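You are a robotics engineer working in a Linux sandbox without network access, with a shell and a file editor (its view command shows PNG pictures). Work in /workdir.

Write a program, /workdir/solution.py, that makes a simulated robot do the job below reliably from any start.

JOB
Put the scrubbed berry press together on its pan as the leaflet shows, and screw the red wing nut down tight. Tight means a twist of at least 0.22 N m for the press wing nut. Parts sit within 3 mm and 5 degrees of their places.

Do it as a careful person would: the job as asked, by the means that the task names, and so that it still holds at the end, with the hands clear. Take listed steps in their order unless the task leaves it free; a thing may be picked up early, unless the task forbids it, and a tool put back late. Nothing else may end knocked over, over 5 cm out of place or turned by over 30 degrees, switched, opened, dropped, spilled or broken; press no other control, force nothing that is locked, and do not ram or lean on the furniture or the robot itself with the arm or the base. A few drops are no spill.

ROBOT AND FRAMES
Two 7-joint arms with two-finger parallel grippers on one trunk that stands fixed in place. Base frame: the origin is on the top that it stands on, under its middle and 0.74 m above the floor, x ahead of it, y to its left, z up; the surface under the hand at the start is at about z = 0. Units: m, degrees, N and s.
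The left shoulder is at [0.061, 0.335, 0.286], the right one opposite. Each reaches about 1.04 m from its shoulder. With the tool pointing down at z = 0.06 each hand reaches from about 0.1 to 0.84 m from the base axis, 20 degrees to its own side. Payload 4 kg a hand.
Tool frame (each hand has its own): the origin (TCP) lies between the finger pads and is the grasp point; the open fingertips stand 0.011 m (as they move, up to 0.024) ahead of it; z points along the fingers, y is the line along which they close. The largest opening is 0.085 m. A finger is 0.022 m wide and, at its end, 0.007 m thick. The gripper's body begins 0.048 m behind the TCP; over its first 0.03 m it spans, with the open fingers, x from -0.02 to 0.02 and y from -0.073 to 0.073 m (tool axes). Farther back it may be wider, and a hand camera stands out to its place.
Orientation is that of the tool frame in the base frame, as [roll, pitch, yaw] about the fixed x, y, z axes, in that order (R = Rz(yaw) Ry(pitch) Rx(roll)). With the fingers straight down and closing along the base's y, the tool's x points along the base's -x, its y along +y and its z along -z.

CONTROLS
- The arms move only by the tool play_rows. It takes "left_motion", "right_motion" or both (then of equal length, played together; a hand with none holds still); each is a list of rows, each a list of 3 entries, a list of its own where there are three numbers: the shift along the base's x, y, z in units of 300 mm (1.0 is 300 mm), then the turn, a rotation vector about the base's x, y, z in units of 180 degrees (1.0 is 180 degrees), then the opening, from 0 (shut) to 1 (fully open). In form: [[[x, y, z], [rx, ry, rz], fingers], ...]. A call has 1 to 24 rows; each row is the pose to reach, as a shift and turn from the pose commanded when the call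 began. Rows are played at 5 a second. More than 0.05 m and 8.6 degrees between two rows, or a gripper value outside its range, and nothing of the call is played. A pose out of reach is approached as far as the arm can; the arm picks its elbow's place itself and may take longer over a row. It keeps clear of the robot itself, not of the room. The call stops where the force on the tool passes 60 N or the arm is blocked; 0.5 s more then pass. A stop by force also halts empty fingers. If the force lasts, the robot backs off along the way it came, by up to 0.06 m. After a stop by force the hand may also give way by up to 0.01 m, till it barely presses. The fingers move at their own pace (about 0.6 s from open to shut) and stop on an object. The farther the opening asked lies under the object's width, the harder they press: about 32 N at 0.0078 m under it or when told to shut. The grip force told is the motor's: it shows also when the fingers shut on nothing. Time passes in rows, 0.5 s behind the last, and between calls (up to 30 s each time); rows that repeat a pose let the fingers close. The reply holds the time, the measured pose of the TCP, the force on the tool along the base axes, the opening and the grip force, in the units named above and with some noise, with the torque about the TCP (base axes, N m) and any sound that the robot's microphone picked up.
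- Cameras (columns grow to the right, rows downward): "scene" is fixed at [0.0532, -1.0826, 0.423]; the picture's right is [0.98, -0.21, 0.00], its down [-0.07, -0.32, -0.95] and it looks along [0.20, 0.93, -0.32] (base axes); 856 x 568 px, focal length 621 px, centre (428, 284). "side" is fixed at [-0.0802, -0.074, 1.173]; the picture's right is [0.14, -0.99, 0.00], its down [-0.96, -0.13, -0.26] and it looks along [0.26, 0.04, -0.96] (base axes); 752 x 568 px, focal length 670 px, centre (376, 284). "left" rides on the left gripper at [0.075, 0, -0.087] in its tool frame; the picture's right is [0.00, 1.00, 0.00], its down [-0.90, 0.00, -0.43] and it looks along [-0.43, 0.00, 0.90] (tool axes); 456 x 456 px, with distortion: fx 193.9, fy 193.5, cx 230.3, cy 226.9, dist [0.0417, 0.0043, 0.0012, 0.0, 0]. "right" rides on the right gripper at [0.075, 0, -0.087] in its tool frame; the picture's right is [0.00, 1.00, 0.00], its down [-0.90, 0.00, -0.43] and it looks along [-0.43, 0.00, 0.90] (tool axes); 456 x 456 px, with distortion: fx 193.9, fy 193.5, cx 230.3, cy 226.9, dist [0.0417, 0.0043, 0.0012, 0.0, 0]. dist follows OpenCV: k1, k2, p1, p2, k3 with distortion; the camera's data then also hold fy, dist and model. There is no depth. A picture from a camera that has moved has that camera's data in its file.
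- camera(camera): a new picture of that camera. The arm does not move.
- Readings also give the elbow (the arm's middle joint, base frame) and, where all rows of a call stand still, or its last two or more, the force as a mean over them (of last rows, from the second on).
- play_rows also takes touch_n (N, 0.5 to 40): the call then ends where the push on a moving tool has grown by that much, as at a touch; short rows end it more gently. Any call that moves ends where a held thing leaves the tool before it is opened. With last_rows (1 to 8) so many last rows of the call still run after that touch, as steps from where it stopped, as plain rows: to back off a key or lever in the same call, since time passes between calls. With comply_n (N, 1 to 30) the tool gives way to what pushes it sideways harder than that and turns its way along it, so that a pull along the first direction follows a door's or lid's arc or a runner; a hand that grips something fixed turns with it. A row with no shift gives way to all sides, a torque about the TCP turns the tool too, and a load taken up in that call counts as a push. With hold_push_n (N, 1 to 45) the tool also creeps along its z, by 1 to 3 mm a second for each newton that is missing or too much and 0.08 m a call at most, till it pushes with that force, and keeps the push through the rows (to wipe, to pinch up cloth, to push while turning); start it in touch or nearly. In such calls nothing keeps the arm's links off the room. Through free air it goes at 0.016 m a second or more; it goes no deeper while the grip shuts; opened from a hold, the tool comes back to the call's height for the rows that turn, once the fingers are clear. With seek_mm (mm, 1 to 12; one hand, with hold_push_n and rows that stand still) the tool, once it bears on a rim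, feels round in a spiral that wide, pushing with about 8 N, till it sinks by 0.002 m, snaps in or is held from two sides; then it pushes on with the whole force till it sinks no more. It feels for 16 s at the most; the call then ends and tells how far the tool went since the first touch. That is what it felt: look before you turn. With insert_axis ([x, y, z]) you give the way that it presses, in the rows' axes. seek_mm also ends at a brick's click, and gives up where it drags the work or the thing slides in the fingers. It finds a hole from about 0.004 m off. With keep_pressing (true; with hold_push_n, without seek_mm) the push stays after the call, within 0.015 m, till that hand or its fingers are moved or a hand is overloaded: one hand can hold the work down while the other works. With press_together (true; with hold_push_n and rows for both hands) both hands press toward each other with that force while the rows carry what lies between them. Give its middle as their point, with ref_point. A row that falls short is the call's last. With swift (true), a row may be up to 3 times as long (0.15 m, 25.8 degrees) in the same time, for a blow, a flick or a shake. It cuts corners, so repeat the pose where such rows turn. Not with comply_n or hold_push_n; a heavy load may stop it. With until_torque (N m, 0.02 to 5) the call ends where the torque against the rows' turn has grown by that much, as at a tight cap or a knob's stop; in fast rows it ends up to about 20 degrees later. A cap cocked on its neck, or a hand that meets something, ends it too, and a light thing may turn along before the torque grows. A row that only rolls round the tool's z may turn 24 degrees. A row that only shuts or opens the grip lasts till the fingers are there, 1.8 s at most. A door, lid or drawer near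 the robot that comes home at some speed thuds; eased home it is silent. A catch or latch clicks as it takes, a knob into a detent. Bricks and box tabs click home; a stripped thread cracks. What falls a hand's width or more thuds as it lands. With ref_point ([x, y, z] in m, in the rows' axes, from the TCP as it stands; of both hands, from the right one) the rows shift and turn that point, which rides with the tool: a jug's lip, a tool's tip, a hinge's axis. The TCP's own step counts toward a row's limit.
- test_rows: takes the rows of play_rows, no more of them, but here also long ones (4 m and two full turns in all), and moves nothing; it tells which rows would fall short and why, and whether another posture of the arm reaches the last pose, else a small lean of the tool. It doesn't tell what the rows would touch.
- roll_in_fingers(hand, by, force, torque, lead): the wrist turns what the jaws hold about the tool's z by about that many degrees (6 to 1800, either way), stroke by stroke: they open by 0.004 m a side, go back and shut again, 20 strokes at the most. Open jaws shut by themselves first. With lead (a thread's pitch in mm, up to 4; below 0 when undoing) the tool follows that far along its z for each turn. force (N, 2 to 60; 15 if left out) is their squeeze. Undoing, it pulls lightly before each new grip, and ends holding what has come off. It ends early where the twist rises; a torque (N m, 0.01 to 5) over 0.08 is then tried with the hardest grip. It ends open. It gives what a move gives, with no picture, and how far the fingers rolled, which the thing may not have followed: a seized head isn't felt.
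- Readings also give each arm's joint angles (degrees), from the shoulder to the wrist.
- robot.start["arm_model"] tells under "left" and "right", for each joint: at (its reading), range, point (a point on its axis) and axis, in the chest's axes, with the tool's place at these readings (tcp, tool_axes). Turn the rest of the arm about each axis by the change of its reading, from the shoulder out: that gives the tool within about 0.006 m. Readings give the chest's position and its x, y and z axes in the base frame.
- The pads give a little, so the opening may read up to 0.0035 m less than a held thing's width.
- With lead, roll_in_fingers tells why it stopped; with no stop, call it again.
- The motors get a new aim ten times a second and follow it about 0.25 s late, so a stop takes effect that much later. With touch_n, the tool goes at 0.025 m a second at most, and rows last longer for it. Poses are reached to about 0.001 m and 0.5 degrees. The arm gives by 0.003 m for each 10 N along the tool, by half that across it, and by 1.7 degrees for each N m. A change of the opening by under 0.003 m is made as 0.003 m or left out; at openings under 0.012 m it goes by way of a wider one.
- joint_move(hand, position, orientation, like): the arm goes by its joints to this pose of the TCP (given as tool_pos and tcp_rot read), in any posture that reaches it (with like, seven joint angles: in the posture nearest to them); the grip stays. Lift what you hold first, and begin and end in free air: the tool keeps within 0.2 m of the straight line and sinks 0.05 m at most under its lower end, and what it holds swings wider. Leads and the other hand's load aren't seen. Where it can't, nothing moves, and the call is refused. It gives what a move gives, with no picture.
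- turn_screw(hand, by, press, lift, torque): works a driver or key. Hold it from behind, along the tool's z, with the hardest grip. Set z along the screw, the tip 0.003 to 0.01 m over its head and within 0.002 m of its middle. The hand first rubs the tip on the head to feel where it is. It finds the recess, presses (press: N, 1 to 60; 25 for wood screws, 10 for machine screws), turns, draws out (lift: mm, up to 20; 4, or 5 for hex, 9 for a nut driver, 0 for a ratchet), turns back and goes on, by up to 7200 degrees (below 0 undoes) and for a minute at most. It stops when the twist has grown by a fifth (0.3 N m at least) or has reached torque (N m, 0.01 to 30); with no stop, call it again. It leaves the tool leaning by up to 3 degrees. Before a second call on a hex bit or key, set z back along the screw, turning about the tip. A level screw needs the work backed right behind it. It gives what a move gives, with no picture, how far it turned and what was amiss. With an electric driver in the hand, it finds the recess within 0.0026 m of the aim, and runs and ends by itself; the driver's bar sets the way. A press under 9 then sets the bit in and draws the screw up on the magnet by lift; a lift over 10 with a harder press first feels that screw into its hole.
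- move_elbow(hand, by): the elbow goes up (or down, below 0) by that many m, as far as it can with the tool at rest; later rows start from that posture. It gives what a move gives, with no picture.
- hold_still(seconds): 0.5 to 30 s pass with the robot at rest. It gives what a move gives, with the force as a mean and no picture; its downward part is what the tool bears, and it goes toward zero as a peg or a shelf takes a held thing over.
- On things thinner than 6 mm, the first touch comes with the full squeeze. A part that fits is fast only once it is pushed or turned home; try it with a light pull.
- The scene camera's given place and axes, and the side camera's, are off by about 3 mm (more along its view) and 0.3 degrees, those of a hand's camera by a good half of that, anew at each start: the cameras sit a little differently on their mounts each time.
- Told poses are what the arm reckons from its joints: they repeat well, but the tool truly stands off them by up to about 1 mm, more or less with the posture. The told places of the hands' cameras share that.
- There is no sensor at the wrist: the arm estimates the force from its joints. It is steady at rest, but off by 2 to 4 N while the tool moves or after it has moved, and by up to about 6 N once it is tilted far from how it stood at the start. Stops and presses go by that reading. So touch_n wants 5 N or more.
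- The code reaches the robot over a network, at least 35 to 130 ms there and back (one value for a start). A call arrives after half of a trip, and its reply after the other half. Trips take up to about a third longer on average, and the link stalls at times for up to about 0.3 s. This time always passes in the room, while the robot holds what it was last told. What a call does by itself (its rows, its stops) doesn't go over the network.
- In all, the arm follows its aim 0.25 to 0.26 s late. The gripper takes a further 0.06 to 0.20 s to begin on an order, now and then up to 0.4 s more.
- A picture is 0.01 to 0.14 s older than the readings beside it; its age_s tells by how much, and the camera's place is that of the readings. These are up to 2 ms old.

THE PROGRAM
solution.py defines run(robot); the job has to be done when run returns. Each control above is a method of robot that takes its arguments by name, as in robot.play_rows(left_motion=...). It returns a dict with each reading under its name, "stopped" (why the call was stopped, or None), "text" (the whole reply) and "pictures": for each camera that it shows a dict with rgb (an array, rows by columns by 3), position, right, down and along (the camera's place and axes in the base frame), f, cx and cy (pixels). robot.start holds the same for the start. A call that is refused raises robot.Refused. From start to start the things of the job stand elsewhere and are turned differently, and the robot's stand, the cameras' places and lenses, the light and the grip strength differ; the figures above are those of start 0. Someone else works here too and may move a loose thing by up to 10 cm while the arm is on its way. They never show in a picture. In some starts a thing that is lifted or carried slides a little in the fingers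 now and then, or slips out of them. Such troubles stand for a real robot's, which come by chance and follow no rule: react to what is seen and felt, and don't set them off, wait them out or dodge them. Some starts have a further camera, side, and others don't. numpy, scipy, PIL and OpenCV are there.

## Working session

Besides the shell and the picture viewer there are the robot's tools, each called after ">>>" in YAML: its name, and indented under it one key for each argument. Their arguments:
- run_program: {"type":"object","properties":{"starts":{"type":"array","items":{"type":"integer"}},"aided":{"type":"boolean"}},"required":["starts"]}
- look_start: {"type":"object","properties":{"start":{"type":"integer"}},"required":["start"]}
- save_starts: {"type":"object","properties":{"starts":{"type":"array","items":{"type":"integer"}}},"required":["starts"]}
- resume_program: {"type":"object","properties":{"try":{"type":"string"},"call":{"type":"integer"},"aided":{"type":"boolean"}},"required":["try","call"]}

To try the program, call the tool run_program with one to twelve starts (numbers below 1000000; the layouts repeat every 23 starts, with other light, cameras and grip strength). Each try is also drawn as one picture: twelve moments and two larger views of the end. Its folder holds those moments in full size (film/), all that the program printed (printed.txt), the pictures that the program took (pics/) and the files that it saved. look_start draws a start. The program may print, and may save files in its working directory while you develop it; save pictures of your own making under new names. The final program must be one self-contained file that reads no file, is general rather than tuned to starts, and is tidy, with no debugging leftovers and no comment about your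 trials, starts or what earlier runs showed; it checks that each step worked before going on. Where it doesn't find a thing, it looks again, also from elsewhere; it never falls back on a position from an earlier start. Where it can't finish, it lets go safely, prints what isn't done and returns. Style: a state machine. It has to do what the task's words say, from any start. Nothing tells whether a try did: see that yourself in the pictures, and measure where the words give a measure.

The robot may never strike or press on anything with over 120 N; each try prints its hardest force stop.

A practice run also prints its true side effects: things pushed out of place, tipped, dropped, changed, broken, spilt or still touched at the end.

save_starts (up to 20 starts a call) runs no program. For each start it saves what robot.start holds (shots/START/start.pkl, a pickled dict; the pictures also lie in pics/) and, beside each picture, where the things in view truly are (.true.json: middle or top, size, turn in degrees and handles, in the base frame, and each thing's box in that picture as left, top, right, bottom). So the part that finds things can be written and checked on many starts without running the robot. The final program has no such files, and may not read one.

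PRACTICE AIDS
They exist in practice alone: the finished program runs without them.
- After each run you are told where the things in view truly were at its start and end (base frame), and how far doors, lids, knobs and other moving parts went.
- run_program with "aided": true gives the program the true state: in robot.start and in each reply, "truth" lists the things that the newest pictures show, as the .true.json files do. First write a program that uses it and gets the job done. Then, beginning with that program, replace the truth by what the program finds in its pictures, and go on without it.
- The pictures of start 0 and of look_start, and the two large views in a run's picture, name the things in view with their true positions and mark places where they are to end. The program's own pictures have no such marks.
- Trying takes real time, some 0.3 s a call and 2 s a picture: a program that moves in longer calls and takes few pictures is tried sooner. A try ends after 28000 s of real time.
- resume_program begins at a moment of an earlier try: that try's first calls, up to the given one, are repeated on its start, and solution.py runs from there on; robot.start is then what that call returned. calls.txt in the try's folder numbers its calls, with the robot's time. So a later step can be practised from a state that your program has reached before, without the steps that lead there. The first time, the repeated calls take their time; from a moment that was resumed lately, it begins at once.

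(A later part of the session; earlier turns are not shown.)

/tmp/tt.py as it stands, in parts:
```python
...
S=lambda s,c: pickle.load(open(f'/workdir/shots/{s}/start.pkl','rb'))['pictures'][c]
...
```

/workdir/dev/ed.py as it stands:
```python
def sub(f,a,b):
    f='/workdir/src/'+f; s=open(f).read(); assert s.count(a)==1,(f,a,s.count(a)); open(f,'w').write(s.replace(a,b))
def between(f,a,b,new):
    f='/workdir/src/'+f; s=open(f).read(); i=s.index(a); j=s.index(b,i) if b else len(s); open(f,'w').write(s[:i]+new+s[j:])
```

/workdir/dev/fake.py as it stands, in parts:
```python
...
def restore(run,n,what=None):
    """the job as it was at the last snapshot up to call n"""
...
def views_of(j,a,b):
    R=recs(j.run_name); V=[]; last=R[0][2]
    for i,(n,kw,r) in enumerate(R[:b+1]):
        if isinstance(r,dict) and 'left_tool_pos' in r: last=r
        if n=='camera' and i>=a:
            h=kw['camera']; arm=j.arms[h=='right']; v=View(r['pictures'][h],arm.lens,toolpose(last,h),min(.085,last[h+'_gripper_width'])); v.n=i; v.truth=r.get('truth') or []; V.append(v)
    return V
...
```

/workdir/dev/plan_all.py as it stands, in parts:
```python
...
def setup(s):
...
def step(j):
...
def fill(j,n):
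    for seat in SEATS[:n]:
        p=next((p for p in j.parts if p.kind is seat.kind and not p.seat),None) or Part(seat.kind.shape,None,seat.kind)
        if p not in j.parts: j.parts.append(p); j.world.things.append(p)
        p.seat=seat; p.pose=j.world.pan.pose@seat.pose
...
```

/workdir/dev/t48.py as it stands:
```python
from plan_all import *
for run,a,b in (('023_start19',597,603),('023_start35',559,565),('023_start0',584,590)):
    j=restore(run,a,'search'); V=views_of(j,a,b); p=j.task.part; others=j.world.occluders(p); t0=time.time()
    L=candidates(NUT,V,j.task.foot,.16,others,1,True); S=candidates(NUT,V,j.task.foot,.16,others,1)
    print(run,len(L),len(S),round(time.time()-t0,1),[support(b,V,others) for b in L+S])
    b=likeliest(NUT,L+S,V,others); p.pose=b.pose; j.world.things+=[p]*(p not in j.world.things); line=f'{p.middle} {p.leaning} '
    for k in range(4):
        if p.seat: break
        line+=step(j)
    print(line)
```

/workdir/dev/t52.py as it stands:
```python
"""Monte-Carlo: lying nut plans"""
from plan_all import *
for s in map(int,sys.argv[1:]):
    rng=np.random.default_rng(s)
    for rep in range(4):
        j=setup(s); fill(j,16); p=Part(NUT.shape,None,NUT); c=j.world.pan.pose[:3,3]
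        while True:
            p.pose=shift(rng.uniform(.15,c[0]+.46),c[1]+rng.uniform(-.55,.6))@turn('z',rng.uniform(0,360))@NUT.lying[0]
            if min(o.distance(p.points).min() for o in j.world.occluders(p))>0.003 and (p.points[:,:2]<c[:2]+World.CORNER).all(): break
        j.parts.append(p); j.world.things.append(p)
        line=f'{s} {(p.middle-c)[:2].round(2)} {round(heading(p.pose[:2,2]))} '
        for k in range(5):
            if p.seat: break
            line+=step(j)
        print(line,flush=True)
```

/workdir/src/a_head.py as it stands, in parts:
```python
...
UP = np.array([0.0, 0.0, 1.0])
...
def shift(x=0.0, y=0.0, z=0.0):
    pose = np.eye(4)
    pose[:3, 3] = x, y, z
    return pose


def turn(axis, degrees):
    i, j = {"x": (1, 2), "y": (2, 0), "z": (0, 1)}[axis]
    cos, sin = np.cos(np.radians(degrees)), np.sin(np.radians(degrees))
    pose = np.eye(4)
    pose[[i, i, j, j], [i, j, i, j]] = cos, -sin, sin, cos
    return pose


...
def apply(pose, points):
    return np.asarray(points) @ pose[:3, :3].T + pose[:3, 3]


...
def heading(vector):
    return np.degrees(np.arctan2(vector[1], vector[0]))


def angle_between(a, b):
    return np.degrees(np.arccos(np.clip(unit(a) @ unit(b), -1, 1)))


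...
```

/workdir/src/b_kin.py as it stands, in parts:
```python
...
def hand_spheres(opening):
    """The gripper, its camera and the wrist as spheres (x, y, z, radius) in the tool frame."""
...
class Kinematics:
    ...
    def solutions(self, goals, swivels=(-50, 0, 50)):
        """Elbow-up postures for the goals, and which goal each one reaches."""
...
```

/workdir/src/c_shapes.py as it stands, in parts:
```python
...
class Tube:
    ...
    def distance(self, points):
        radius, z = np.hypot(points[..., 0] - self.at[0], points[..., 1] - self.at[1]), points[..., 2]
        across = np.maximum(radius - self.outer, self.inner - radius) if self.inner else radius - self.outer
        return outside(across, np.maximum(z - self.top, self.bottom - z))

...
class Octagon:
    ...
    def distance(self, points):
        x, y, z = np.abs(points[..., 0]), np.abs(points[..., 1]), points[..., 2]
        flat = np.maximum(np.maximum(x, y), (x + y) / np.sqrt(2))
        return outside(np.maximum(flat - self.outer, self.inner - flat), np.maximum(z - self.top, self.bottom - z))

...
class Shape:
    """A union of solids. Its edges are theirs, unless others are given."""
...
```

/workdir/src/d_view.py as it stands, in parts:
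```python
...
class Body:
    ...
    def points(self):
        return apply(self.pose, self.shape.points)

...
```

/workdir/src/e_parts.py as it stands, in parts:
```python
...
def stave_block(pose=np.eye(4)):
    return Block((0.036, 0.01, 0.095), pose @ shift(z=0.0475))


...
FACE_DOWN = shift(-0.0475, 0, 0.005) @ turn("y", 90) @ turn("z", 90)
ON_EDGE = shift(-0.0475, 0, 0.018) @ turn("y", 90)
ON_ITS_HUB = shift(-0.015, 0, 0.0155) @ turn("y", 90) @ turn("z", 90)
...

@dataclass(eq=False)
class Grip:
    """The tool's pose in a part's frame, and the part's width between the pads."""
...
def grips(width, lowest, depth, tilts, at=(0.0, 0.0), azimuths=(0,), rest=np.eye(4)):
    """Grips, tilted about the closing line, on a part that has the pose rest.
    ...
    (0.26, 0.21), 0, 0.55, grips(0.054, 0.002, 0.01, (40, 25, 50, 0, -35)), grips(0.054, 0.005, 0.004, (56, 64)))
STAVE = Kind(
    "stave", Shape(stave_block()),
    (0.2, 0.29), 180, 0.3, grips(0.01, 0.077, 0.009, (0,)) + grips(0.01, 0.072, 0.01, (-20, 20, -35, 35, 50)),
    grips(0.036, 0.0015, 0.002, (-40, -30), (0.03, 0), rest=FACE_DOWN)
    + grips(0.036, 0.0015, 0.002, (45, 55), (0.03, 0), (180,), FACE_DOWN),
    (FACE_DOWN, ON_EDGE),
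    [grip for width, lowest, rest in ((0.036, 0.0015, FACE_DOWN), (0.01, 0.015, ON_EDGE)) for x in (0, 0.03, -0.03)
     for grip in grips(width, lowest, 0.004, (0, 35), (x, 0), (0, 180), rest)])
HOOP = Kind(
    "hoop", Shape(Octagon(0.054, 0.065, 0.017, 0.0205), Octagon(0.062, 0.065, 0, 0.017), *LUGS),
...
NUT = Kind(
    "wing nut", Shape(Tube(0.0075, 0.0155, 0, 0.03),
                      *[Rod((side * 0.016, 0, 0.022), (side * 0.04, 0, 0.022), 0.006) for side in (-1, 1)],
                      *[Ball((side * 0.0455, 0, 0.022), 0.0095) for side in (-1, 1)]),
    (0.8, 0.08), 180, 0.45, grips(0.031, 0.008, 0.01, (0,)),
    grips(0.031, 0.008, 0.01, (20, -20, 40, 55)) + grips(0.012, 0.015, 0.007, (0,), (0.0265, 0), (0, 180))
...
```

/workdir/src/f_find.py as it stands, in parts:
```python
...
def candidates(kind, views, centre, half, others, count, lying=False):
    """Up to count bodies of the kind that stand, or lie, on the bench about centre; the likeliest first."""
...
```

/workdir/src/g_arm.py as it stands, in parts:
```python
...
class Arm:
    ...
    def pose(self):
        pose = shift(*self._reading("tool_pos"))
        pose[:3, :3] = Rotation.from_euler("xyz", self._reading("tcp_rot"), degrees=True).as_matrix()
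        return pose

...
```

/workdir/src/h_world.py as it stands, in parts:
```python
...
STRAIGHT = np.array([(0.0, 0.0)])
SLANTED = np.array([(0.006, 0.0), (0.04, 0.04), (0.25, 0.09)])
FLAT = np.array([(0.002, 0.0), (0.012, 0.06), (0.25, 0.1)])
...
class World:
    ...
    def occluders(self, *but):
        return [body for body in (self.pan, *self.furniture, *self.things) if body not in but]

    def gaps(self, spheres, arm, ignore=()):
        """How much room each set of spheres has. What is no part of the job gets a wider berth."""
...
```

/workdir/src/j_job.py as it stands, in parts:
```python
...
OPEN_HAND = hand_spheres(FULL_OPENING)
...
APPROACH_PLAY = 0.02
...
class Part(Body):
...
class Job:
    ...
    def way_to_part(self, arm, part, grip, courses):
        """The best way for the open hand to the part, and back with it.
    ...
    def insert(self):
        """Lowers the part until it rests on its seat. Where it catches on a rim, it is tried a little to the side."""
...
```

```bash
cd /workdir/dev; python3 t48.py; (python3 t52.py 0 2 4 6 8 > /tmp/a.txt & python3 t52.py 1 3 5 7 9 > /tmp/b.txt; wait); cat /tmp/a.txt /tmp/b.txt
```

```text
023_start19 1 0 3.8 [(np.float64(0.7231975647547296), 461)]
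[ 0.5298 -0.3862  0.0155] False win/90:0.5r11[ASIDE] win:0.6r0 
023_start35 1 0 3.8 [(np.float64(0.745990867051341), 606)]
[ 0.714  -0.22    0.0155] False [no grip on the wing nut] 
023_start0 1 0 3.8 [(np.float64(0.7073073826693209), 526)]
[ 0.5548 -0.4953  0.0155] False win/90:0.5r11[ASIDE] win:0.6r0 
0 [-0.15  0.38] -31 win/90:1.5r15f[ASIDE] win:0.7l0 
0 [0.21 0.29] -164 win/90:0.6l10[ASIDE] win:0.9l0 
0 [0.42 0.39] 1 [no grip on the wing nut] 
0 [ 0.37 -0.51] -97 win/90:0.6r12[ASIDE] win:0.7r0 
2 [-0.   -0.21] -67 win/90:0.7l10[ASIDE] win:0.7l0 
2 [-0.05 -0.49] 99 win/90:0.9r15[ASIDE] win:0.7l0 
2 [0.23 0.56] -114 win/90:1.3l18[LAY] win/90:0.8l15[ASIDE] win:0.6r0 
2 [ 0.08 -0.33] 125 win/90:0.7l11[ASIDE] win:0.6l0 
4 [-0.12  0.15] 136 win/90:2.2l22s[LAY] win/90:0.6l10[ASIDE] win:0.8l0 
4 [ 0.34 -0.35] -46 win/90:0.8r12[ASIDE] win:0.8r0 
4 [0.17 0.49] 172 win/90:0.8l13[ASIDE] win:0.8l0 
4 [0.1  0.36] -6 win/90:0.7l10[ASIDE] win:1.1l0 
6 [ 0.17 -0.15] 133 win/90:1.8l13s[ASIDE] win:0.6r0 
6 [ 0.26 -0.17] -115 win/90:1.3r18[LAY] win/90:0.7r11[ASIDE] win:0.7r0 
6 [-0.09 -0.49] -54 win/90:1.6r14[ASIDE] win:0.7r0 
6 [-0.16  0.57] -62 [no grip on the wing nut] 
8 [0.33 0.45] 141 win/90:0.7l10[ASIDE] win:0.8l0 
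8 [ 0.11 -0.12] 39 win/90:1.0r15f[ASIDE] win:0.7r0 
8 [ 0.13 -0.27] 93 win/90:0.7r11[ASIDE] win:0.7r0 
8 [-0.05 -0.33] -67 win/90:1.0r14[ASIDE] win:0.9r0 
1 [0.15 0.54] 52 win/90:0.9l15[ASIDE] win:1.4l0 
1 [ 0.43 -0.19] 152 [no grip on the wing nut] 
1 [0.04 0.36] 109 win/90:0.7l15[ASIDE] win:0.8l0 
1 [ 0.12 -0.4 ] 145 win/90:0.7r13[ASIDE] win:1.6r0 
3 [-0.11 -0.28] -72 win/90:1.8r14[ASIDE] win:0.9r2[ASIDE] win:0.9r0 
3 [ 0.2  -0.44] 156 win/90:0.6r15[ASIDE] win:0.7r0 
3 [ 0.13 -0.37] -96 win/90:0.8r10[ASIDE] win:0.9r0 
3 [0.1  0.12] -94 win/90:1.0r13[ASIDE] win:0.7r0 
5 [0.34 0.38] -174 win/90:0.8l11[ASIDE] win:0.7l0 
5 [ 0.01 -0.49] 138 win/90:0.8r15[ASIDE] win:0.6r0 
5 [ 0.09 -0.5 ] 18 win/90:0.7r15[ASIDE] win:0.6r0 
5 [0.11 0.57] -37 win/90:2.2l15s[ASIDE] win:0.7l0 
7 [0.23 0.48] -81 win/90:0.7l10[ASIDE] win:0.9l0 
7 [-0.02 -0.21] -46 win/90:0.7l13[ASIDE] win:0.6r0 
7 [-0.16  0.39] -73 [no grip on the wing nut] 
7 [ 0.13 -0.2 ] 100 win/90:0.8r11[ASIDE] win:0.7r0 
9 [ 0.38 -0.22] -143 win/90:1.0r17[LAY] win/90:0.6r10[ASIDE] win:0.7r0 
9 [0.37 0.51] 10 win/90:2.1l16[LAY] win/90:0.5l10[ASIDE] win:0.9l0 
9 [-0.16  0.41] -6 win/90:2.3l18s[LAY] win/90:0.9l14[ASIDE] win:1.4r0s 
9 [ 0.33 -0.19] -106 win/90:1.2r18[LAY] win/90:0.6r10[ASIDE] win:0.7r0 
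```

```bash
cd /workdir/dev; cat > /tmp/e1.py <<'E'
import sys; sys.path.insert(0,'/workdir/dev')
from ed import *
between('e_parts.py','STAVE = Kind(','HOOP = Kind','''STAVE = Kind(
    "stave", Shape(stave_block()),
    (0.2, 0.29), 180, 0.3, grips(0.01, 0.077, 0.009, (0,)) + grips(0.01, 0.072, 0.01, (-20, 20, -35, 35, 50)),
    grips(0.036, 0.0015, 0.002, (-40, -30), (0.03, 0), rest=FACE_DOWN)
    + grips(0.036, 0.0015, 0.002, (45, 55), (0.03, 0), (180,), FACE_DOWN) + lying_stave_grips(35),
    (FACE_DOWN, ON_EDGE), lying_stave_grips(0))
''')
sub('e_parts.py','''@dataclass(eq=False)
class Kind:''','''def lying_stave_grips(tilt):
    return [grip for width, lowest, rest in ((0.036, 0.0015, FACE_DOWN), (0.01, 0.015, ON_EDGE))
            for x in (0, 0.03, -0.03) for grip in grips(width, lowest, 0.004, (tilt,), (x, 0), (0, 180), rest)]


@dataclass(eq=False)
class Kind:''')
E
python3 /tmp/e1.py; cat > t58.py <<'E'
from plan_all import *
run,a,b='023_start35',559,565
j=restore(run,a,'search'); V=views_of(j,a,b); p=j.task.part; others=j.world.occluders(p); w=j.world
p.pose=candidates(NUT,V,j.task.foot,.16,others,1,True)[0].pose; w.things+=[p]*(p not in w.things); print(w.pan.pose[:2,3]+w.CORNER,p.points.max(0))
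arm=j.arms[1]
for g in NUT.lying_grips:
    T=p.pose@g.pose; S=hand_spheres(g.width+APPROACH_PLAY); s=S.copy(); s[:,:3]=apply(T,S[:,:3]); gp=w.gaps(s[:,None],arm)
    O=OPEN_HAND.copy(); O[:,:3]=apply(shift(z=.1)@T,O[:,:3])
    print(round(angle_between(T[:3,2],-UP)),round(gp.min()*1e3,1),S[gp.argmin()],s[gp.argmin()],round(w.gaps(O,arm)*1e3,1),len(arm.kinematics.solutions(T[None])[0]),j.way_to_part(arm,p,g,(STRAIGHT,SLANTED,FLAT)) is not None)
E
python3 t58.py
```

```text
[0.7751 0.5896] [ 0.7441 -0.1695  0.031 ]
0 1.9 [-0.044  0.011 -0.093  0.015] [ 0.7462 -0.2194  0.1263  0.015 ] 1.9 4 False
20 -79.5 [ 0.     0.    -0.25   0.055] [ 0.7876 -0.2453  0.2705  0.055 ] -79.5 0 False
40 -155.6 [ 0.     0.    -0.25   0.055] [ 0.8638 -0.2715  0.2263  0.055 ] -155.6 0 False
0 -9.7 [-0.007  -0.0609 -0.0745  0.008 ] [ 0.7648 -0.2787  0.107   0.008 ] -15.9 5 False
35 -46.9 [ 0.     0.    -0.25   0.055] [ 0.755  -0.1199  0.2391  0.055 ] -46.9 0 False
0 -40.4 [ 0.062  0.028 -0.155  0.022] [ 0.7815 -0.129   0.1875  0.022 ] -45.8 5 False
35 -21.8 [ 0.007   0.0609 -0.0745  0.008 ] [ 0.777  -0.2433  0.0994  0.008 ] -35.3 6 False
```

```bash
cd /workdir/dev; cat > /tmp/e1.py <<'E'
import sys; sys.path.insert(0,'/workdir/dev')
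from ed import *
between('e_parts.py','''    grips(0.031, 0.0095, 0.006, (0, 20, 40)''','FULL_RACK =','''    grips(0.031, 0.0095, 0.006, (0, 20, 40), (-0.013, 0), (0,), ON_ITS_HUB)
    + grips(0.021, 0.008, 0.006, (0, 35), (0.007, 0.046), (-90,), ON_ITS_HUB)
    + grips(0.021, 0.008, 0.006, (0, 35), (0.007, -0.046), (90,), ON_ITS_HUB))
''')
E
python3 /tmp/e1.py; python3 t58.py; python3 t48.py; cat > t59.py <<'E'
"""Monte-Carlo: standing nut plans"""
from plan_all import *
for s in map(int,sys.argv[1:]):
    rng=np.random.default_rng(s); j0=None
    for rep in range(6):
        j=setup(s); fill(j,16); p=Part(NUT.shape,None,NUT); c=j.world.pan.pose[:3,3]
        while True:
            p.pose=shift(*(c+apply(turn('z',rng.uniform(0,360)),(rng.uniform(.13,.24),0,0))))@turn('z',rng.uniform(0,360))
            if min(o.distance(p.points).min() for o in j.world.occluders(p))>0.012: break
        j.parts.append(p); j.world.things.append(p)
        line=f'{s} {(p.middle-c)[:2].round(2)} {round(heading(p.pose[:2,0]))} '
        for k in range(5):
            if p.seat: break
            line+=step(j)
        print(line,flush=True)
E
(python3 t59.py 0 2 4 6 8 10 > /tmp/a.txt & python3 t59.py 1 3 5 7 9 11 > /tmp/b.txt; wait); cat /tmp/a.txt /tmp/b.txt | grep "\[[An]"; cat /tmp/a.txt /tmp/b.txt | wc -l
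```

```text
[0.7751 0.5896] [ 0.7441 -0.1695  0.031 ]
0 -36.3 [ 0.084  0.    -0.099  0.019] [ 0.7804 -0.2428  0.1323  0.019 ] -36.3 4 False
20 4.7 [ 0.007 -0.029  0.017  0.004] [ 0.7164 -0.1901  0.022   0.004 ] 6.3 5 True
40 8.1 [0.007 0.029 0.017 0.004] [ 0.6962 -0.2445  0.0263  0.004 ] 44.7 6 True
0 -39.6 [-0.007  -0.0609 -0.0745  0.008 ] [ 0.7947 -0.1917  0.107   0.008 ] -45.8 5 False
35 -76.8 [ 0.     0.    -0.25   0.055] [ 0.7849 -0.0329  0.2391  0.055 ] -76.8 0 False
0 -10.5 [ 0.062  0.028 -0.155  0.022] [ 0.7516 -0.216   0.1875  0.022 ] -15.9 5 False
35 8.1 [ 0.007   0.0609 -0.0745  0.008 ] [ 0.7471 -0.3303  0.0994  0.008 ] -5.3 6 True
023_start19 1 0 3.9 [(np.float64(0.7231975647547296), 461)]
[ 0.5298 -0.3862  0.0155] False win/90:0.5r11[ASIDE] win:0.6r0 
023_start35 1 0 3.9 [(np.float64(0.745990867051341), 606)]
[ 0.714  -0.22    0.0155] False win/90:0.9r17[LAY] win/90:0.6r10[ASIDE] win:1.1r0 
023_start0 1 0 3.8 [(np.float64(0.7073073826693209), 526)]
[ 0.5548 -0.4953  0.0155] False win/90:0.5r11[ASIDE] win:0.6r0 
0 [-0.16 -0.13] -164 win:1.5l1s[ASIDE] win:1.8r0 
0 [ 0.08 -0.1 ] -97 win:1.6r4f[ASIDE] win:0.7r0 
2 [-0.16 -0.18] -114 win:0.9r1[ASIDE] win:0.6r0 
2 [-0.12  0.09] 125 [no grip on the wing nut] 
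2 [-0.1   0.21] 170 win:0.9l3[ASIDE] win:0.8l0 
4 [ 0.05 -0.14] -46 win:1.0r1f[ASIDE] win:0.6r0 
4 [ 0.16 -0.04] 81 win:1.0l5[ASIDE] win:0.5l0 
4 [-0.14 -0.08] -25 win:1.2r1[ASIDE] win:0.6r0 
6 [-0.16 -0.04] 133 [no grip on the wing nut] 
6 [0.1  0.09] -54 [no grip on the wing nut] 
6 [ 0.03 -0.13] 75 win:1.0l7f[ASIDE] win:0.6l0 
6 [-0.14 -0.09] 150 win:1.1r5[ASIDE] win:0.4r0 
6 [ 0.11 -0.08] 86 win:1.1r7f[ASIDE] win:0.6r0 
8 [-0.16  0.07] 39 win:1.0r5[ASIDE] win:0.6r0 
8 [-0.16  0.02] 93 win:1.6r7[ASIDE] win:0.6r0 
8 [0.06 0.14] -67 win:2.3l1s[ASIDE] win:1.0l0s 
8 [-0.14  0.07] -147 win:1.0r5[ASIDE] win:0.6r0 
10 [-0.16 -0.02] 102 win:1.9r5[ASIDE] win:0.6r0 
1 [ 0.16 -0.05] 152 [no grip on the wing nut] 
1 [ 0.08 -0.15] -162 win:1.1r2[ASIDE] win:1.0r0 
1 [0.05 0.15] -90 win:1.4l1f[ASIDE] win:0.7l0 
1 [-0.13 -0.09] -58 win:1.4r9[ASIDE] win:0.7r0 
3 [0.13 0.08] -72 win:1.0l8[ASIDE] win:1.0r0 
3 [-0.15  0.02] -96 [no grip on the wing nut] 
3 [-0.18  0.08] -94 [no grip on the wing nut] 
3 [ 0.16 -0.04] -127 win:0.8r5[ASIDE] win:0.5r0 
5 [ 0.06 -0.15] 54 win:0.8l1[ASIDE] win:0.7r0 
7 [-0.16 -0.16] -81 win:0.9l1[ASIDE] win:1.3l0s 
7 [-0.16  0.03] 100 [no grip on the wing nut] 
7 [-0.17 -0.17] 78 win:1.2l1s[ASIDE] win:1.3l0s 
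9 [ 0.11 -0.12] -143 win:1.4r7[ASIDE] win:0.5r0 
11 [0.13 0.06] -19 win:1.3r6f[ASIDE] win:0.6r0 
11 [-0.16  0.03] 30 win:1.2l2[ASIDE] win:0.6l1[ASIDE] win:0.9l3[ASIDE] win:1.1r0 
72
```

```bash
cd /workdir; cat build.sh; ls src dev; wc -l src/*.py
```

```text
#!/bin/bash
# ./build.sh            -> final program
# ./build.sh dev [file] -> with the logging hook (and an experiment that redefines run)
cd /workdir
cat src/*.py > solution.py
if [ "$1" = dev ]; then [ -n "$2" ] && cat "$2" >> solution.py; cat dev/hook.py >> solution.py; fi
python3 -m py_compile solution.py && wc -l solution.py
dev:
collect.py
collect2.py
common.py
ed.py
ev.sh
fake.py
geo.py
held.py
hook.py
mkstate.py
pic.py
plan_all.py
replay.py
sheet.py
slips.py
snap.py
state.py
t1.py
t10.py
t11.py
t12.py
t13.py
t14.py
t15.py
t16.py
t17.py
t18.py
t19.py
t2.py
t20.py
t21.py
t22.py
t23.py
t24.py
t25.py
t26.py
t27.py
t28.py
t29.py
t3.py
t30.py
t31.py
t32.py
t33.py
t34.py
t35.py
t36.py
t37.py
t38.py
t39.py
t4.py
t40.py
t41.py
t42.py
t43.py
t44.py
t45.py
t46.py
t47.py
t48.py
t49.py
t5.py
t50.py
t51.py
t52.py
t53.py
t54.py
t55.py
t56.py
t57.py
t58.py
t59.py
t6.py
t7.py
t8.py
t9.py
x1.py
x2.py
x3.py
x3_body.py
x4.py
x5.py
x6.py
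x7.py
x8.py
x9.py
xlib.py

src:
a_head.py
b_kin.py
c_shapes.py
d_view.py
e_parts.py
f_find.py
g_arm.py
h_world.py
j_job.py
    88 src/a_head.py
   120 src/b_kin.py
   121 src/c_shapes.py
   253 src/d_view.py
   173 src/e_parts.py
   290 src/f_find.py
   190 src/g_arm.py
   173 src/h_world.py
   642 src/j_job.py
  2050 total
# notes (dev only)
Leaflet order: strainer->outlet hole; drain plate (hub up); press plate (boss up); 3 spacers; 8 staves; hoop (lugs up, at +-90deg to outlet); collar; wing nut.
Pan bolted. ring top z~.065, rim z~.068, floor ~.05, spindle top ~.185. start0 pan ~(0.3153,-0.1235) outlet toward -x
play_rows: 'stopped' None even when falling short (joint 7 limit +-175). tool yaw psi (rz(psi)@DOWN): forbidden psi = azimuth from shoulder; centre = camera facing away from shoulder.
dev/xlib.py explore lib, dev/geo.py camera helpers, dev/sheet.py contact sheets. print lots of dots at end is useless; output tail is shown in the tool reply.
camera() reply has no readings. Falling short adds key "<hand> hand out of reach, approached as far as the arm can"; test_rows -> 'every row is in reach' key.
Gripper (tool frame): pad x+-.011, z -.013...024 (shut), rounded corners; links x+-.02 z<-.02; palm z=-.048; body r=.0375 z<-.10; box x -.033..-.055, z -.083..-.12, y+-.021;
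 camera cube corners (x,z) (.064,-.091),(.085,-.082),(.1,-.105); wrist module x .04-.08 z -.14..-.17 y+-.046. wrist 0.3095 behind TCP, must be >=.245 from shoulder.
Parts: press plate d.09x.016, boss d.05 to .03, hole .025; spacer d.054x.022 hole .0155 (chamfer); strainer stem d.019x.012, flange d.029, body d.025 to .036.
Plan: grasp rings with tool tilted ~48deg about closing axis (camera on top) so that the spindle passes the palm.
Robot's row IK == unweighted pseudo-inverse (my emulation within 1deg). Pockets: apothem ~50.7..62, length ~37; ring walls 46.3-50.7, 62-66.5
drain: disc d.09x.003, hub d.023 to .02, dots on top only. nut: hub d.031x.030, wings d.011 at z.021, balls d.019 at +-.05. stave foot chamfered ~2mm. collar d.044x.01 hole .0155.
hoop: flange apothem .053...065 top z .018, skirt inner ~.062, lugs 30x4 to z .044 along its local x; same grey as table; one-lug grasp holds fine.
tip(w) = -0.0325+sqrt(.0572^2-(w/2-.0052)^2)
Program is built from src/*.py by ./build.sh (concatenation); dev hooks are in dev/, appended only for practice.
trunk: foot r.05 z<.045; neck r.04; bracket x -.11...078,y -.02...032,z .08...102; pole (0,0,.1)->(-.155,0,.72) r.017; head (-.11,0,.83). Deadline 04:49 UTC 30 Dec
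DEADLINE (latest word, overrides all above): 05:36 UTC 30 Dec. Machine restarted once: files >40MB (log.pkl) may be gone
Run 023 (aided, x8 = forced asides): 7/8; start 2 failed (strainer toppled)
CORRECTION run 023: 4/8 (nut is NOT in the reply list: always read printed.txt); 35,19,0 = nut slipped and not found
Run 024 (x9: nut drops; lying nut via candidates(lying=True), wing_grips lean 57; own-shoulder clearance added)
```

```bash
cd /workdir; cat src/a_head.py src/b_kin.py src/c_shapes.py
```

```text
"""Assembles the berry press on its pan and screws the wing nut down.

The parts are found with the hand cameras by fitting their known shapes to the
edges in the pictures. Each grasp is planned on a model of the arms and of what
stands on the table. A state machine (class Job) takes the parts in the
leaflet's order and checks each one before it goes on.

Lengths are in metres and angles in degrees, joint angles in radians.
"""
import itertools
from collections import Counter
from contextlib import suppress
from dataclasses import dataclass, field, replace
from functools import cache, cached_property

import cv2
import numpy as np
from scipy.spatial import cKDTree
from scipy.spatial.transform import Rotation

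UP = np.array([0.0, 0.0, 1.0])


# ---------------------------------------------------------------- poses

def shift(x=0.0, y=0.0, z=0.0):
    pose = np.eye(4)
    pose[:3, 3] = x, y, z
    return pose


def turn(axis, degrees):
    i, j = {"x": (1, 2), "y": (2, 0), "z": (0, 1)}[axis]
    cos, sin = np.cos(np.radians(degrees)), np.sin(np.radians(degrees))
    pose = np.eye(4)
    pose[[i, i, j, j], [i, j, i, j]] = cos, -sin, sin, cos
    return pose


def inverse(pose):
    return np.linalg.inv(pose)


def apply(pose, points):
    return np.asarray(points) @ pose[:3, :3].T + pose[:3, 3]


def nudged(pose, change):
    """The pose shifted and turned about its own origin, in the outer frame's axes."""
    new = pose.copy()
    new[:3, :3] = Rotation.from_rotvec(change[3:], degrees=True).as_matrix() @ pose[:3, :3]
    new[:3, 3] += change[:3]
    return new


def difference(goal, start):
    """The change that nudges start onto goal."""
    twist = Rotation.from_matrix(goal[..., :3, :3] @ np.swapaxes(start[..., :3, :3], -1, -2))
    return np.concatenate([goal[..., :3, 3] - start[..., :3, 3], twist.as_rotvec(degrees=True)], axis=-1)


def length(vectors):
    return np.sqrt(np.einsum("...i,...i", vectors, vectors))


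def unit(vectors):
    return vectors / np.maximum(length(vectors), 1e-12)[..., None]


def wrapped(degrees, period=360.0):
    return (degrees + period / 2) % period - period / 2


def heading(vector):
    return np.degrees(np.arctan2(vector[1], vector[0]))


def angle_between(a, b):
    return np.degrees(np.arccos(np.clip(unit(a) @ unit(b), -1, 1)))


def first(items):
    return items[0]


def aimed(azimuth, tilt=0.0):
    """A tool that points down, then swung by tilt toward azimuth, its camera on that side."""
    return turn("z", azimuth) @ turn("y", -tilt) @ turn("x", 180)


# ---------------------------------------------------------------- the robot's body

FULL_OPENING = 0.085


def fingertip(opening):
    """How far the fingertips stand ahead of the TCP."""
    return np.sqrt(0.0572 ** 2 - (opening / 2 - 0.0052) ** 2) - 0.0325


def hand_spheres(opening):
    """The gripper, its camera and the wrist as spheres (x, y, z, radius) in the tool frame."""
    y, tip, share = opening / 2, fingertip(opening), opening / FULL_OPENING
    knee = (0.007, y + 0.025, tip - 0.047, 0.008)
    quarter = [(0.007, y + 0.0035, tip - 0.004, 0.004), (0.0, y + 0.0035, tip - 0.004, 0.004),
               *np.linspace((0.004, y + 0.007, tip - 0.013, 0.007), (0.004, y + 0.007, tip - 0.033, 0.007), 3),
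               *np.linspace(knee, (0.007, 0.058 + 0.006 * share, -0.062 - 0.026 * share, 0.008), 5),
               *np.linspace((0.012, y + 0.008, tip - 0.046, 0.008), (0.012, 0.013, -0.079, 0.008), 5)]
    half = [(0, 0.012, -0.068, 0.02), (0, 0.024, -0.088, 0.02), (0.024, 0.012, -0.112, 0.015),
            (-0.044, 0.011, -0.093, 0.015), (-0.044, 0.011, -0.11, 0.015), (0.062, 0.028, -0.155, 0.022)]
    middle = [(0.084, 0, -0.099, 0.019), (0.055, 0, -0.113, 0.01), (0.062, 0, -0.155, 0.022),
              (0, 0, -0.125, 0.04), (0, 0, -0.16, 0.042), (0, 0, -0.2, 0.045), (0, 0, -0.25, 0.055)]
    half += [(side * x, y, z, radius) for x, y, z, radius in quarter for side in (-1, 1)]
    return np.array(middle + [(x, side * y, z, radius) for x, y, z, radius in half for side in (-1, 1)])


class Kinematics:
    """One arm's joints. The methods work on many postures (rows of joint angles) at once."""

    LINK_RADIUS = 0.065

    def __init__(self, start, hand):
        model = start["arm_model"][hand]
        chest = np.eye(4)
        chest[:3, :3], chest[:3, 3] = np.transpose(start["chest axes"]), start["chest position"]
        tool = np.eye(4)
        tool[:3, :3] = Rotation.from_matrix(np.transpose(model["tool_axes"])).as_matrix()
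        tool[:3, 3] = model["tcp"]
        self.tool = chest @ tool
        self.zero = np.radians(model["at"])
        self.low, self.high = np.radians(model["range"]).T
        self.points = apply(chest, model["point"])
        self.axes = unit(np.array(model["axis"]) @ chest[:3, :3].T)
        self.skews = np.array([np.cross(np.eye(3), axis) for axis in self.axes])
        self.shoulder = self.points[1]

    def chain(self, postures):
        """The tool's pose, and a point and the axis of each joint."""
        count = len(postures)
        angles = (postures - self.zero)[:, :, None, None]
        turns = np.eye(3) + np.sin(angles) * self.skews + (1 - np.cos(angles)) * (self.skews @ self.skews)
        frames = np.tile(np.eye(4), (count, 7, 1, 1))
        frames[..., :3, :3] = turns
        frames[..., :3, 3] = self.points - np.einsum("njab,jb->nja", turns, self.points)
        for joint in range(1, 7):
            frames[:, joint] = frames[:, joint - 1] @ frames[:, joint]
        points = np.einsum("njab,jb->nja", frames[..., :3, :3], self.points) + frames[..., :3, 3]
        return frames[:, 6] @ self.tool, points, np.einsum("njab,jb->nja", frames[..., :3, :3], self.axes)

    def pose(self, posture):
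        return self.chain(posture[None])[0][0]

    def follow(self, postures, goals, steps):
        """Postures that reach the goals with the least joint motion, as the arm does in rows."""
        for _ in range(steps):
            tools, points, axes = self.chain(postures)
            error = difference(goals, tools)
            error[:, 3:] = np.radians(error[:, 3:])
            columns = np.concatenate([np.cross(axes, tools[:, None, :3, 3] - points), axes], axis=2)
            damped = columns.transpose(0, 2, 1) @ columns + 1e-4 * np.eye(6)
            step = (columns @ np.linalg.solve(damped, error[..., None]))[..., 0]
            postures = postures + step / np.maximum(1, np.abs(step).max(axis=1) / 0.5)[:, None]
        return postures

    def reaches(self, postures, goals):
        error = difference(goals, self.chain(postures)[0])
        return (length(error[:, :3]) < 0.002) & (length(error[:, 3:]) < 1.0)

    def leeway(self, postures):
        """Degrees to the nearest joint limit."""
        return np.degrees(np.minimum(postures - self.low, self.high - postures).min(axis=1))

    def solutions(self, goals, swivels=(-50, 0, 50)):
        """Elbow-up postures for the goals, and which goal each one reaches."""
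        which, swivel = np.array(list(itertools.product(range(len(goals)), swivels))).T
        goals = goals[which]
        reach = length(self.tool[:3, 3] - self.points[5])
        wrists = goals[:, :3, 3] - reach * goals[:, :3, 2]
        postures = np.tile(np.radians([0.0, 25, 0, 100, 0, 55, 0]), (len(goals), 1))
        postures[:, 0] = np.radians(self.axes[0, 2] * heading((wrists - self.shoulder).T) + swivel)
        postures[:, 2] = np.radians(swivel)
        for _ in range(12):
            _, points, axes = self.chain(postures)
            columns = np.cross(axes, points[:, 5:6] - points)[:, [0, 1, 3]]
            damped = columns @ columns.transpose(0, 2, 1) + 1e-3 * np.eye(3)
            step = np.linalg.solve(damped, columns @ (wrists - points[:, 5])[..., None])[..., 0]
            postures[:, [0, 1, 3]] += np.clip(step, -0.4, 0.4)
        for joint in (4, 5, 6):
            tools, _, axes = self.chain(postures)
            axis, column = axes[:, joint], 0 if joint == 6 else 2
            now, wanted = np.cross(axis, tools[:, :3, column]), np.cross(axis, goals[:, :3, column])
            postures[:, joint] += np.arctan2((np.cross(now, wanted) * axis).sum(1), (now * wanted).sum(1))
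        flipped = postures * [1, 1, 1, 1, 1, -1, 1] + [0, 0, 0, 0, np.pi, 0, np.pi]
        goals, which = np.concatenate([goals, goals]), np.concatenate([which, which])
        postures = wrapped(self.follow(np.concatenate([postures, flipped]), goals, 3), 2 * np.pi)
        good = self.reaches(postures, goals) & (self.leeway(postures) > 3)
        return postures[good], which[good]

    def spheres(self, postures, carried):
        """The hand's and the links' spheres; carried holds those that ride with the tool."""
        tools, points, _ = self.chain(postures)
        carried = np.broadcast_to(carried, (len(postures),) + carried.shape[-2:])
        hand = carried.copy()
        hand[..., :3] = carried[..., :3] @ tools[:, :3, :3].transpose(0, 2, 1) + tools[:, None, :3, 3]
        shoulder, elbow, wrist = points[:, 1:2], points[:, 3:4], points[:, 5:6]
        centres = np.concatenate([shoulder + np.linspace(0, 1, 7)[:, None] * (elbow - shoulder),
                                  elbow + np.linspace(0.2, 1, 5)[:, None] * (wrist - elbow)], axis=1)
        return hand, np.pad(centres, ((0, 0), (0, 0), (0, 1)), constant_values=self.LINK_RADIUS)


# ---------------------------------------------------------------- shapes

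EDGE_SPACING = 0.0025


def segment(a, b):
    """Points along an edge, each followed by the edge's direction."""
    a, b = np.asarray(a, float), np.asarray(b, float)
    count = int(np.clip(length(b - a) / EDGE_SPACING, 2, 40))
    shares = np.arange(1, count)[:, None] / count
    return np.hstack([a + shares * (b - a), np.tile(unit(b - a), (count - 1, 1))])


def circle(centre, radius, u=(1, 0, 0), v=(0, 1, 0)):
    angles = np.linspace(0, 2 * np.pi, int(np.clip(2 * np.pi * radius / EDGE_SPACING, 28, 96)), endpoint=False)
    cos, sin = np.cos(angles)[:, None], np.sin(angles)[:, None]
    return np.hstack([centre + radius * (cos * u + sin * v), cos * v - sin * u])


def outside(*gaps):
    """The signed distance to a solid, from the signed distances to its slabs."""
    return np.sqrt(sum(np.maximum(gap, 0) ** 2 for gap in gaps)) + np.minimum(np.maximum.reduce(gaps), 0)


class Tube:
    """A round tube or disc about the z axis."""

    def __init__(self, inner, outer, bottom, top, at=(0.0, 0.0)):
        self.inner, self.outer, self.bottom, self.top, self.at = inner, outer, bottom, top, at
        self.rims = [circle(np.array([*at, z]), radius) for radius in (inner, outer) if radius for z in (bottom, top)]

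    def distance(self, points):
        radius, z = np.hypot(points[..., 0] - self.at[0], points[..., 1] - self.at[1]), points[..., 2]
        across = np.maximum(radius - self.outer, self.inner - radius) if self.inner else radius - self.outer
        return outside(across, np.maximum(z - self.top, self.bottom - z))

    def edges(self, eye):
        to_eye = eye[:2] - self.at
        if length(to_eye) <= self.outer:
            return self.rims
        sides = np.arctan2(to_eye[1], to_eye[0]) + np.array([-1, 1]) * np.arccos(self.outer / length(to_eye))
        feet = self.at + self.outer * np.column_stack([np.cos(sides), np.sin(sides)])
        return self.rims + [segment([*foot, self.bottom], [*foot, self.top]) for foot in feet]


class Octagon:
    """An eight-sided tube about the z axis, measured to its flats; one flat faces x."""

    def __init__(self, inner, outer, bottom, top):
        self.inner, self.outer, self.bottom, self.top = inner, outer, bottom, top
        half = np.tan(np.pi / 8)
        self.rims = [segment(*apply(turn("z", angle), [(flat, -half * flat, z), (flat, half * flat, z)]))
                     for flat in (inner, outer) for z in (bottom, top) for angle in range(0, 360, 45)]

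    def distance(self, points):
        x, y, z = np.abs(points[..., 0]), np.abs(points[..., 1]), points[..., 2]
        flat = np.maximum(np.maximum(x, y), (x + y) / np.sqrt(2))
        return outside(np.maximum(flat - self.outer, self.inner - flat), np.maximum(z - self.top, self.bottom - z))

    def edges(self, eye):
        return self.rims


class Block:
    def __init__(self, size, pose):
        self.half, self.to_local = np.array(size) / 2, inverse(pose)
        corners = np.array(list(itertools.product((-1, 1), repeat=3)))
        self.rims = [segment(*apply(pose, [a * self.half, b * self.half]))
                     for a, b in itertools.combinations(corners, 2) if (a != b).sum() == 1]

    def distance(self, points):
        return outside(*np.moveaxis(np.abs(apply(self.to_local, points)) - self.half, -1, 0))

    def edges(self, eye):
        return self.rims


class Rod:
    def __init__(self, a, b, radius):
        self.a, self.b, self.radius = np.array(a, float), np.array(b, float), radius

    def distance(self, points):
        span = self.b - self.a
        share = np.clip((points - self.a) @ span / (span @ span), 0, 1)
        return length(points - self.a - share[..., None] * span) - self.radius

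    def edges(self, eye):
        side = self.radius * unit(np.cross(self.b - self.a, eye - self.a))
        return [segment(self.a + offset, self.b + offset) for offset in (side, -side)]


class Ball:
    def __init__(self, centre, radius):
        self.centre, self.radius = np.array(centre, float), radius

    def distance(self, points):
        return length(points - self.centre) - self.radius

    def edges(self, eye):
        _, u, v = np.linalg.svd((eye - self.centre)[None])[2]
        return [circle(self.centre, self.radius, u, v)]


class Shape:
    """A union of solids. Its edges are theirs, unless others are given."""

    def __init__(self, *solids, edges=None):
        self.solids, self.fixed_edges = solids, edges
        self.hulls = [np.vstack([edge[:, :3] for eye in 5 * np.eye(3) + 0.1 for edge in solid.edges(eye)])
                      for solid in solids]
        self.points = np.vstack(self.hulls)
        self.middle = (self.points.min(axis=0) + self.points.max(axis=0)) / 2
        self.radius = length(self.points - self.middle).max()

    def distance(self, points):
        return np.minimum.reduce([solid.distance(points) for solid in self.solids])

    def edges(self, eye):
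        return self.fixed_edges or [edge for solid in self.solids for edge in solid.edges(eye)]
```

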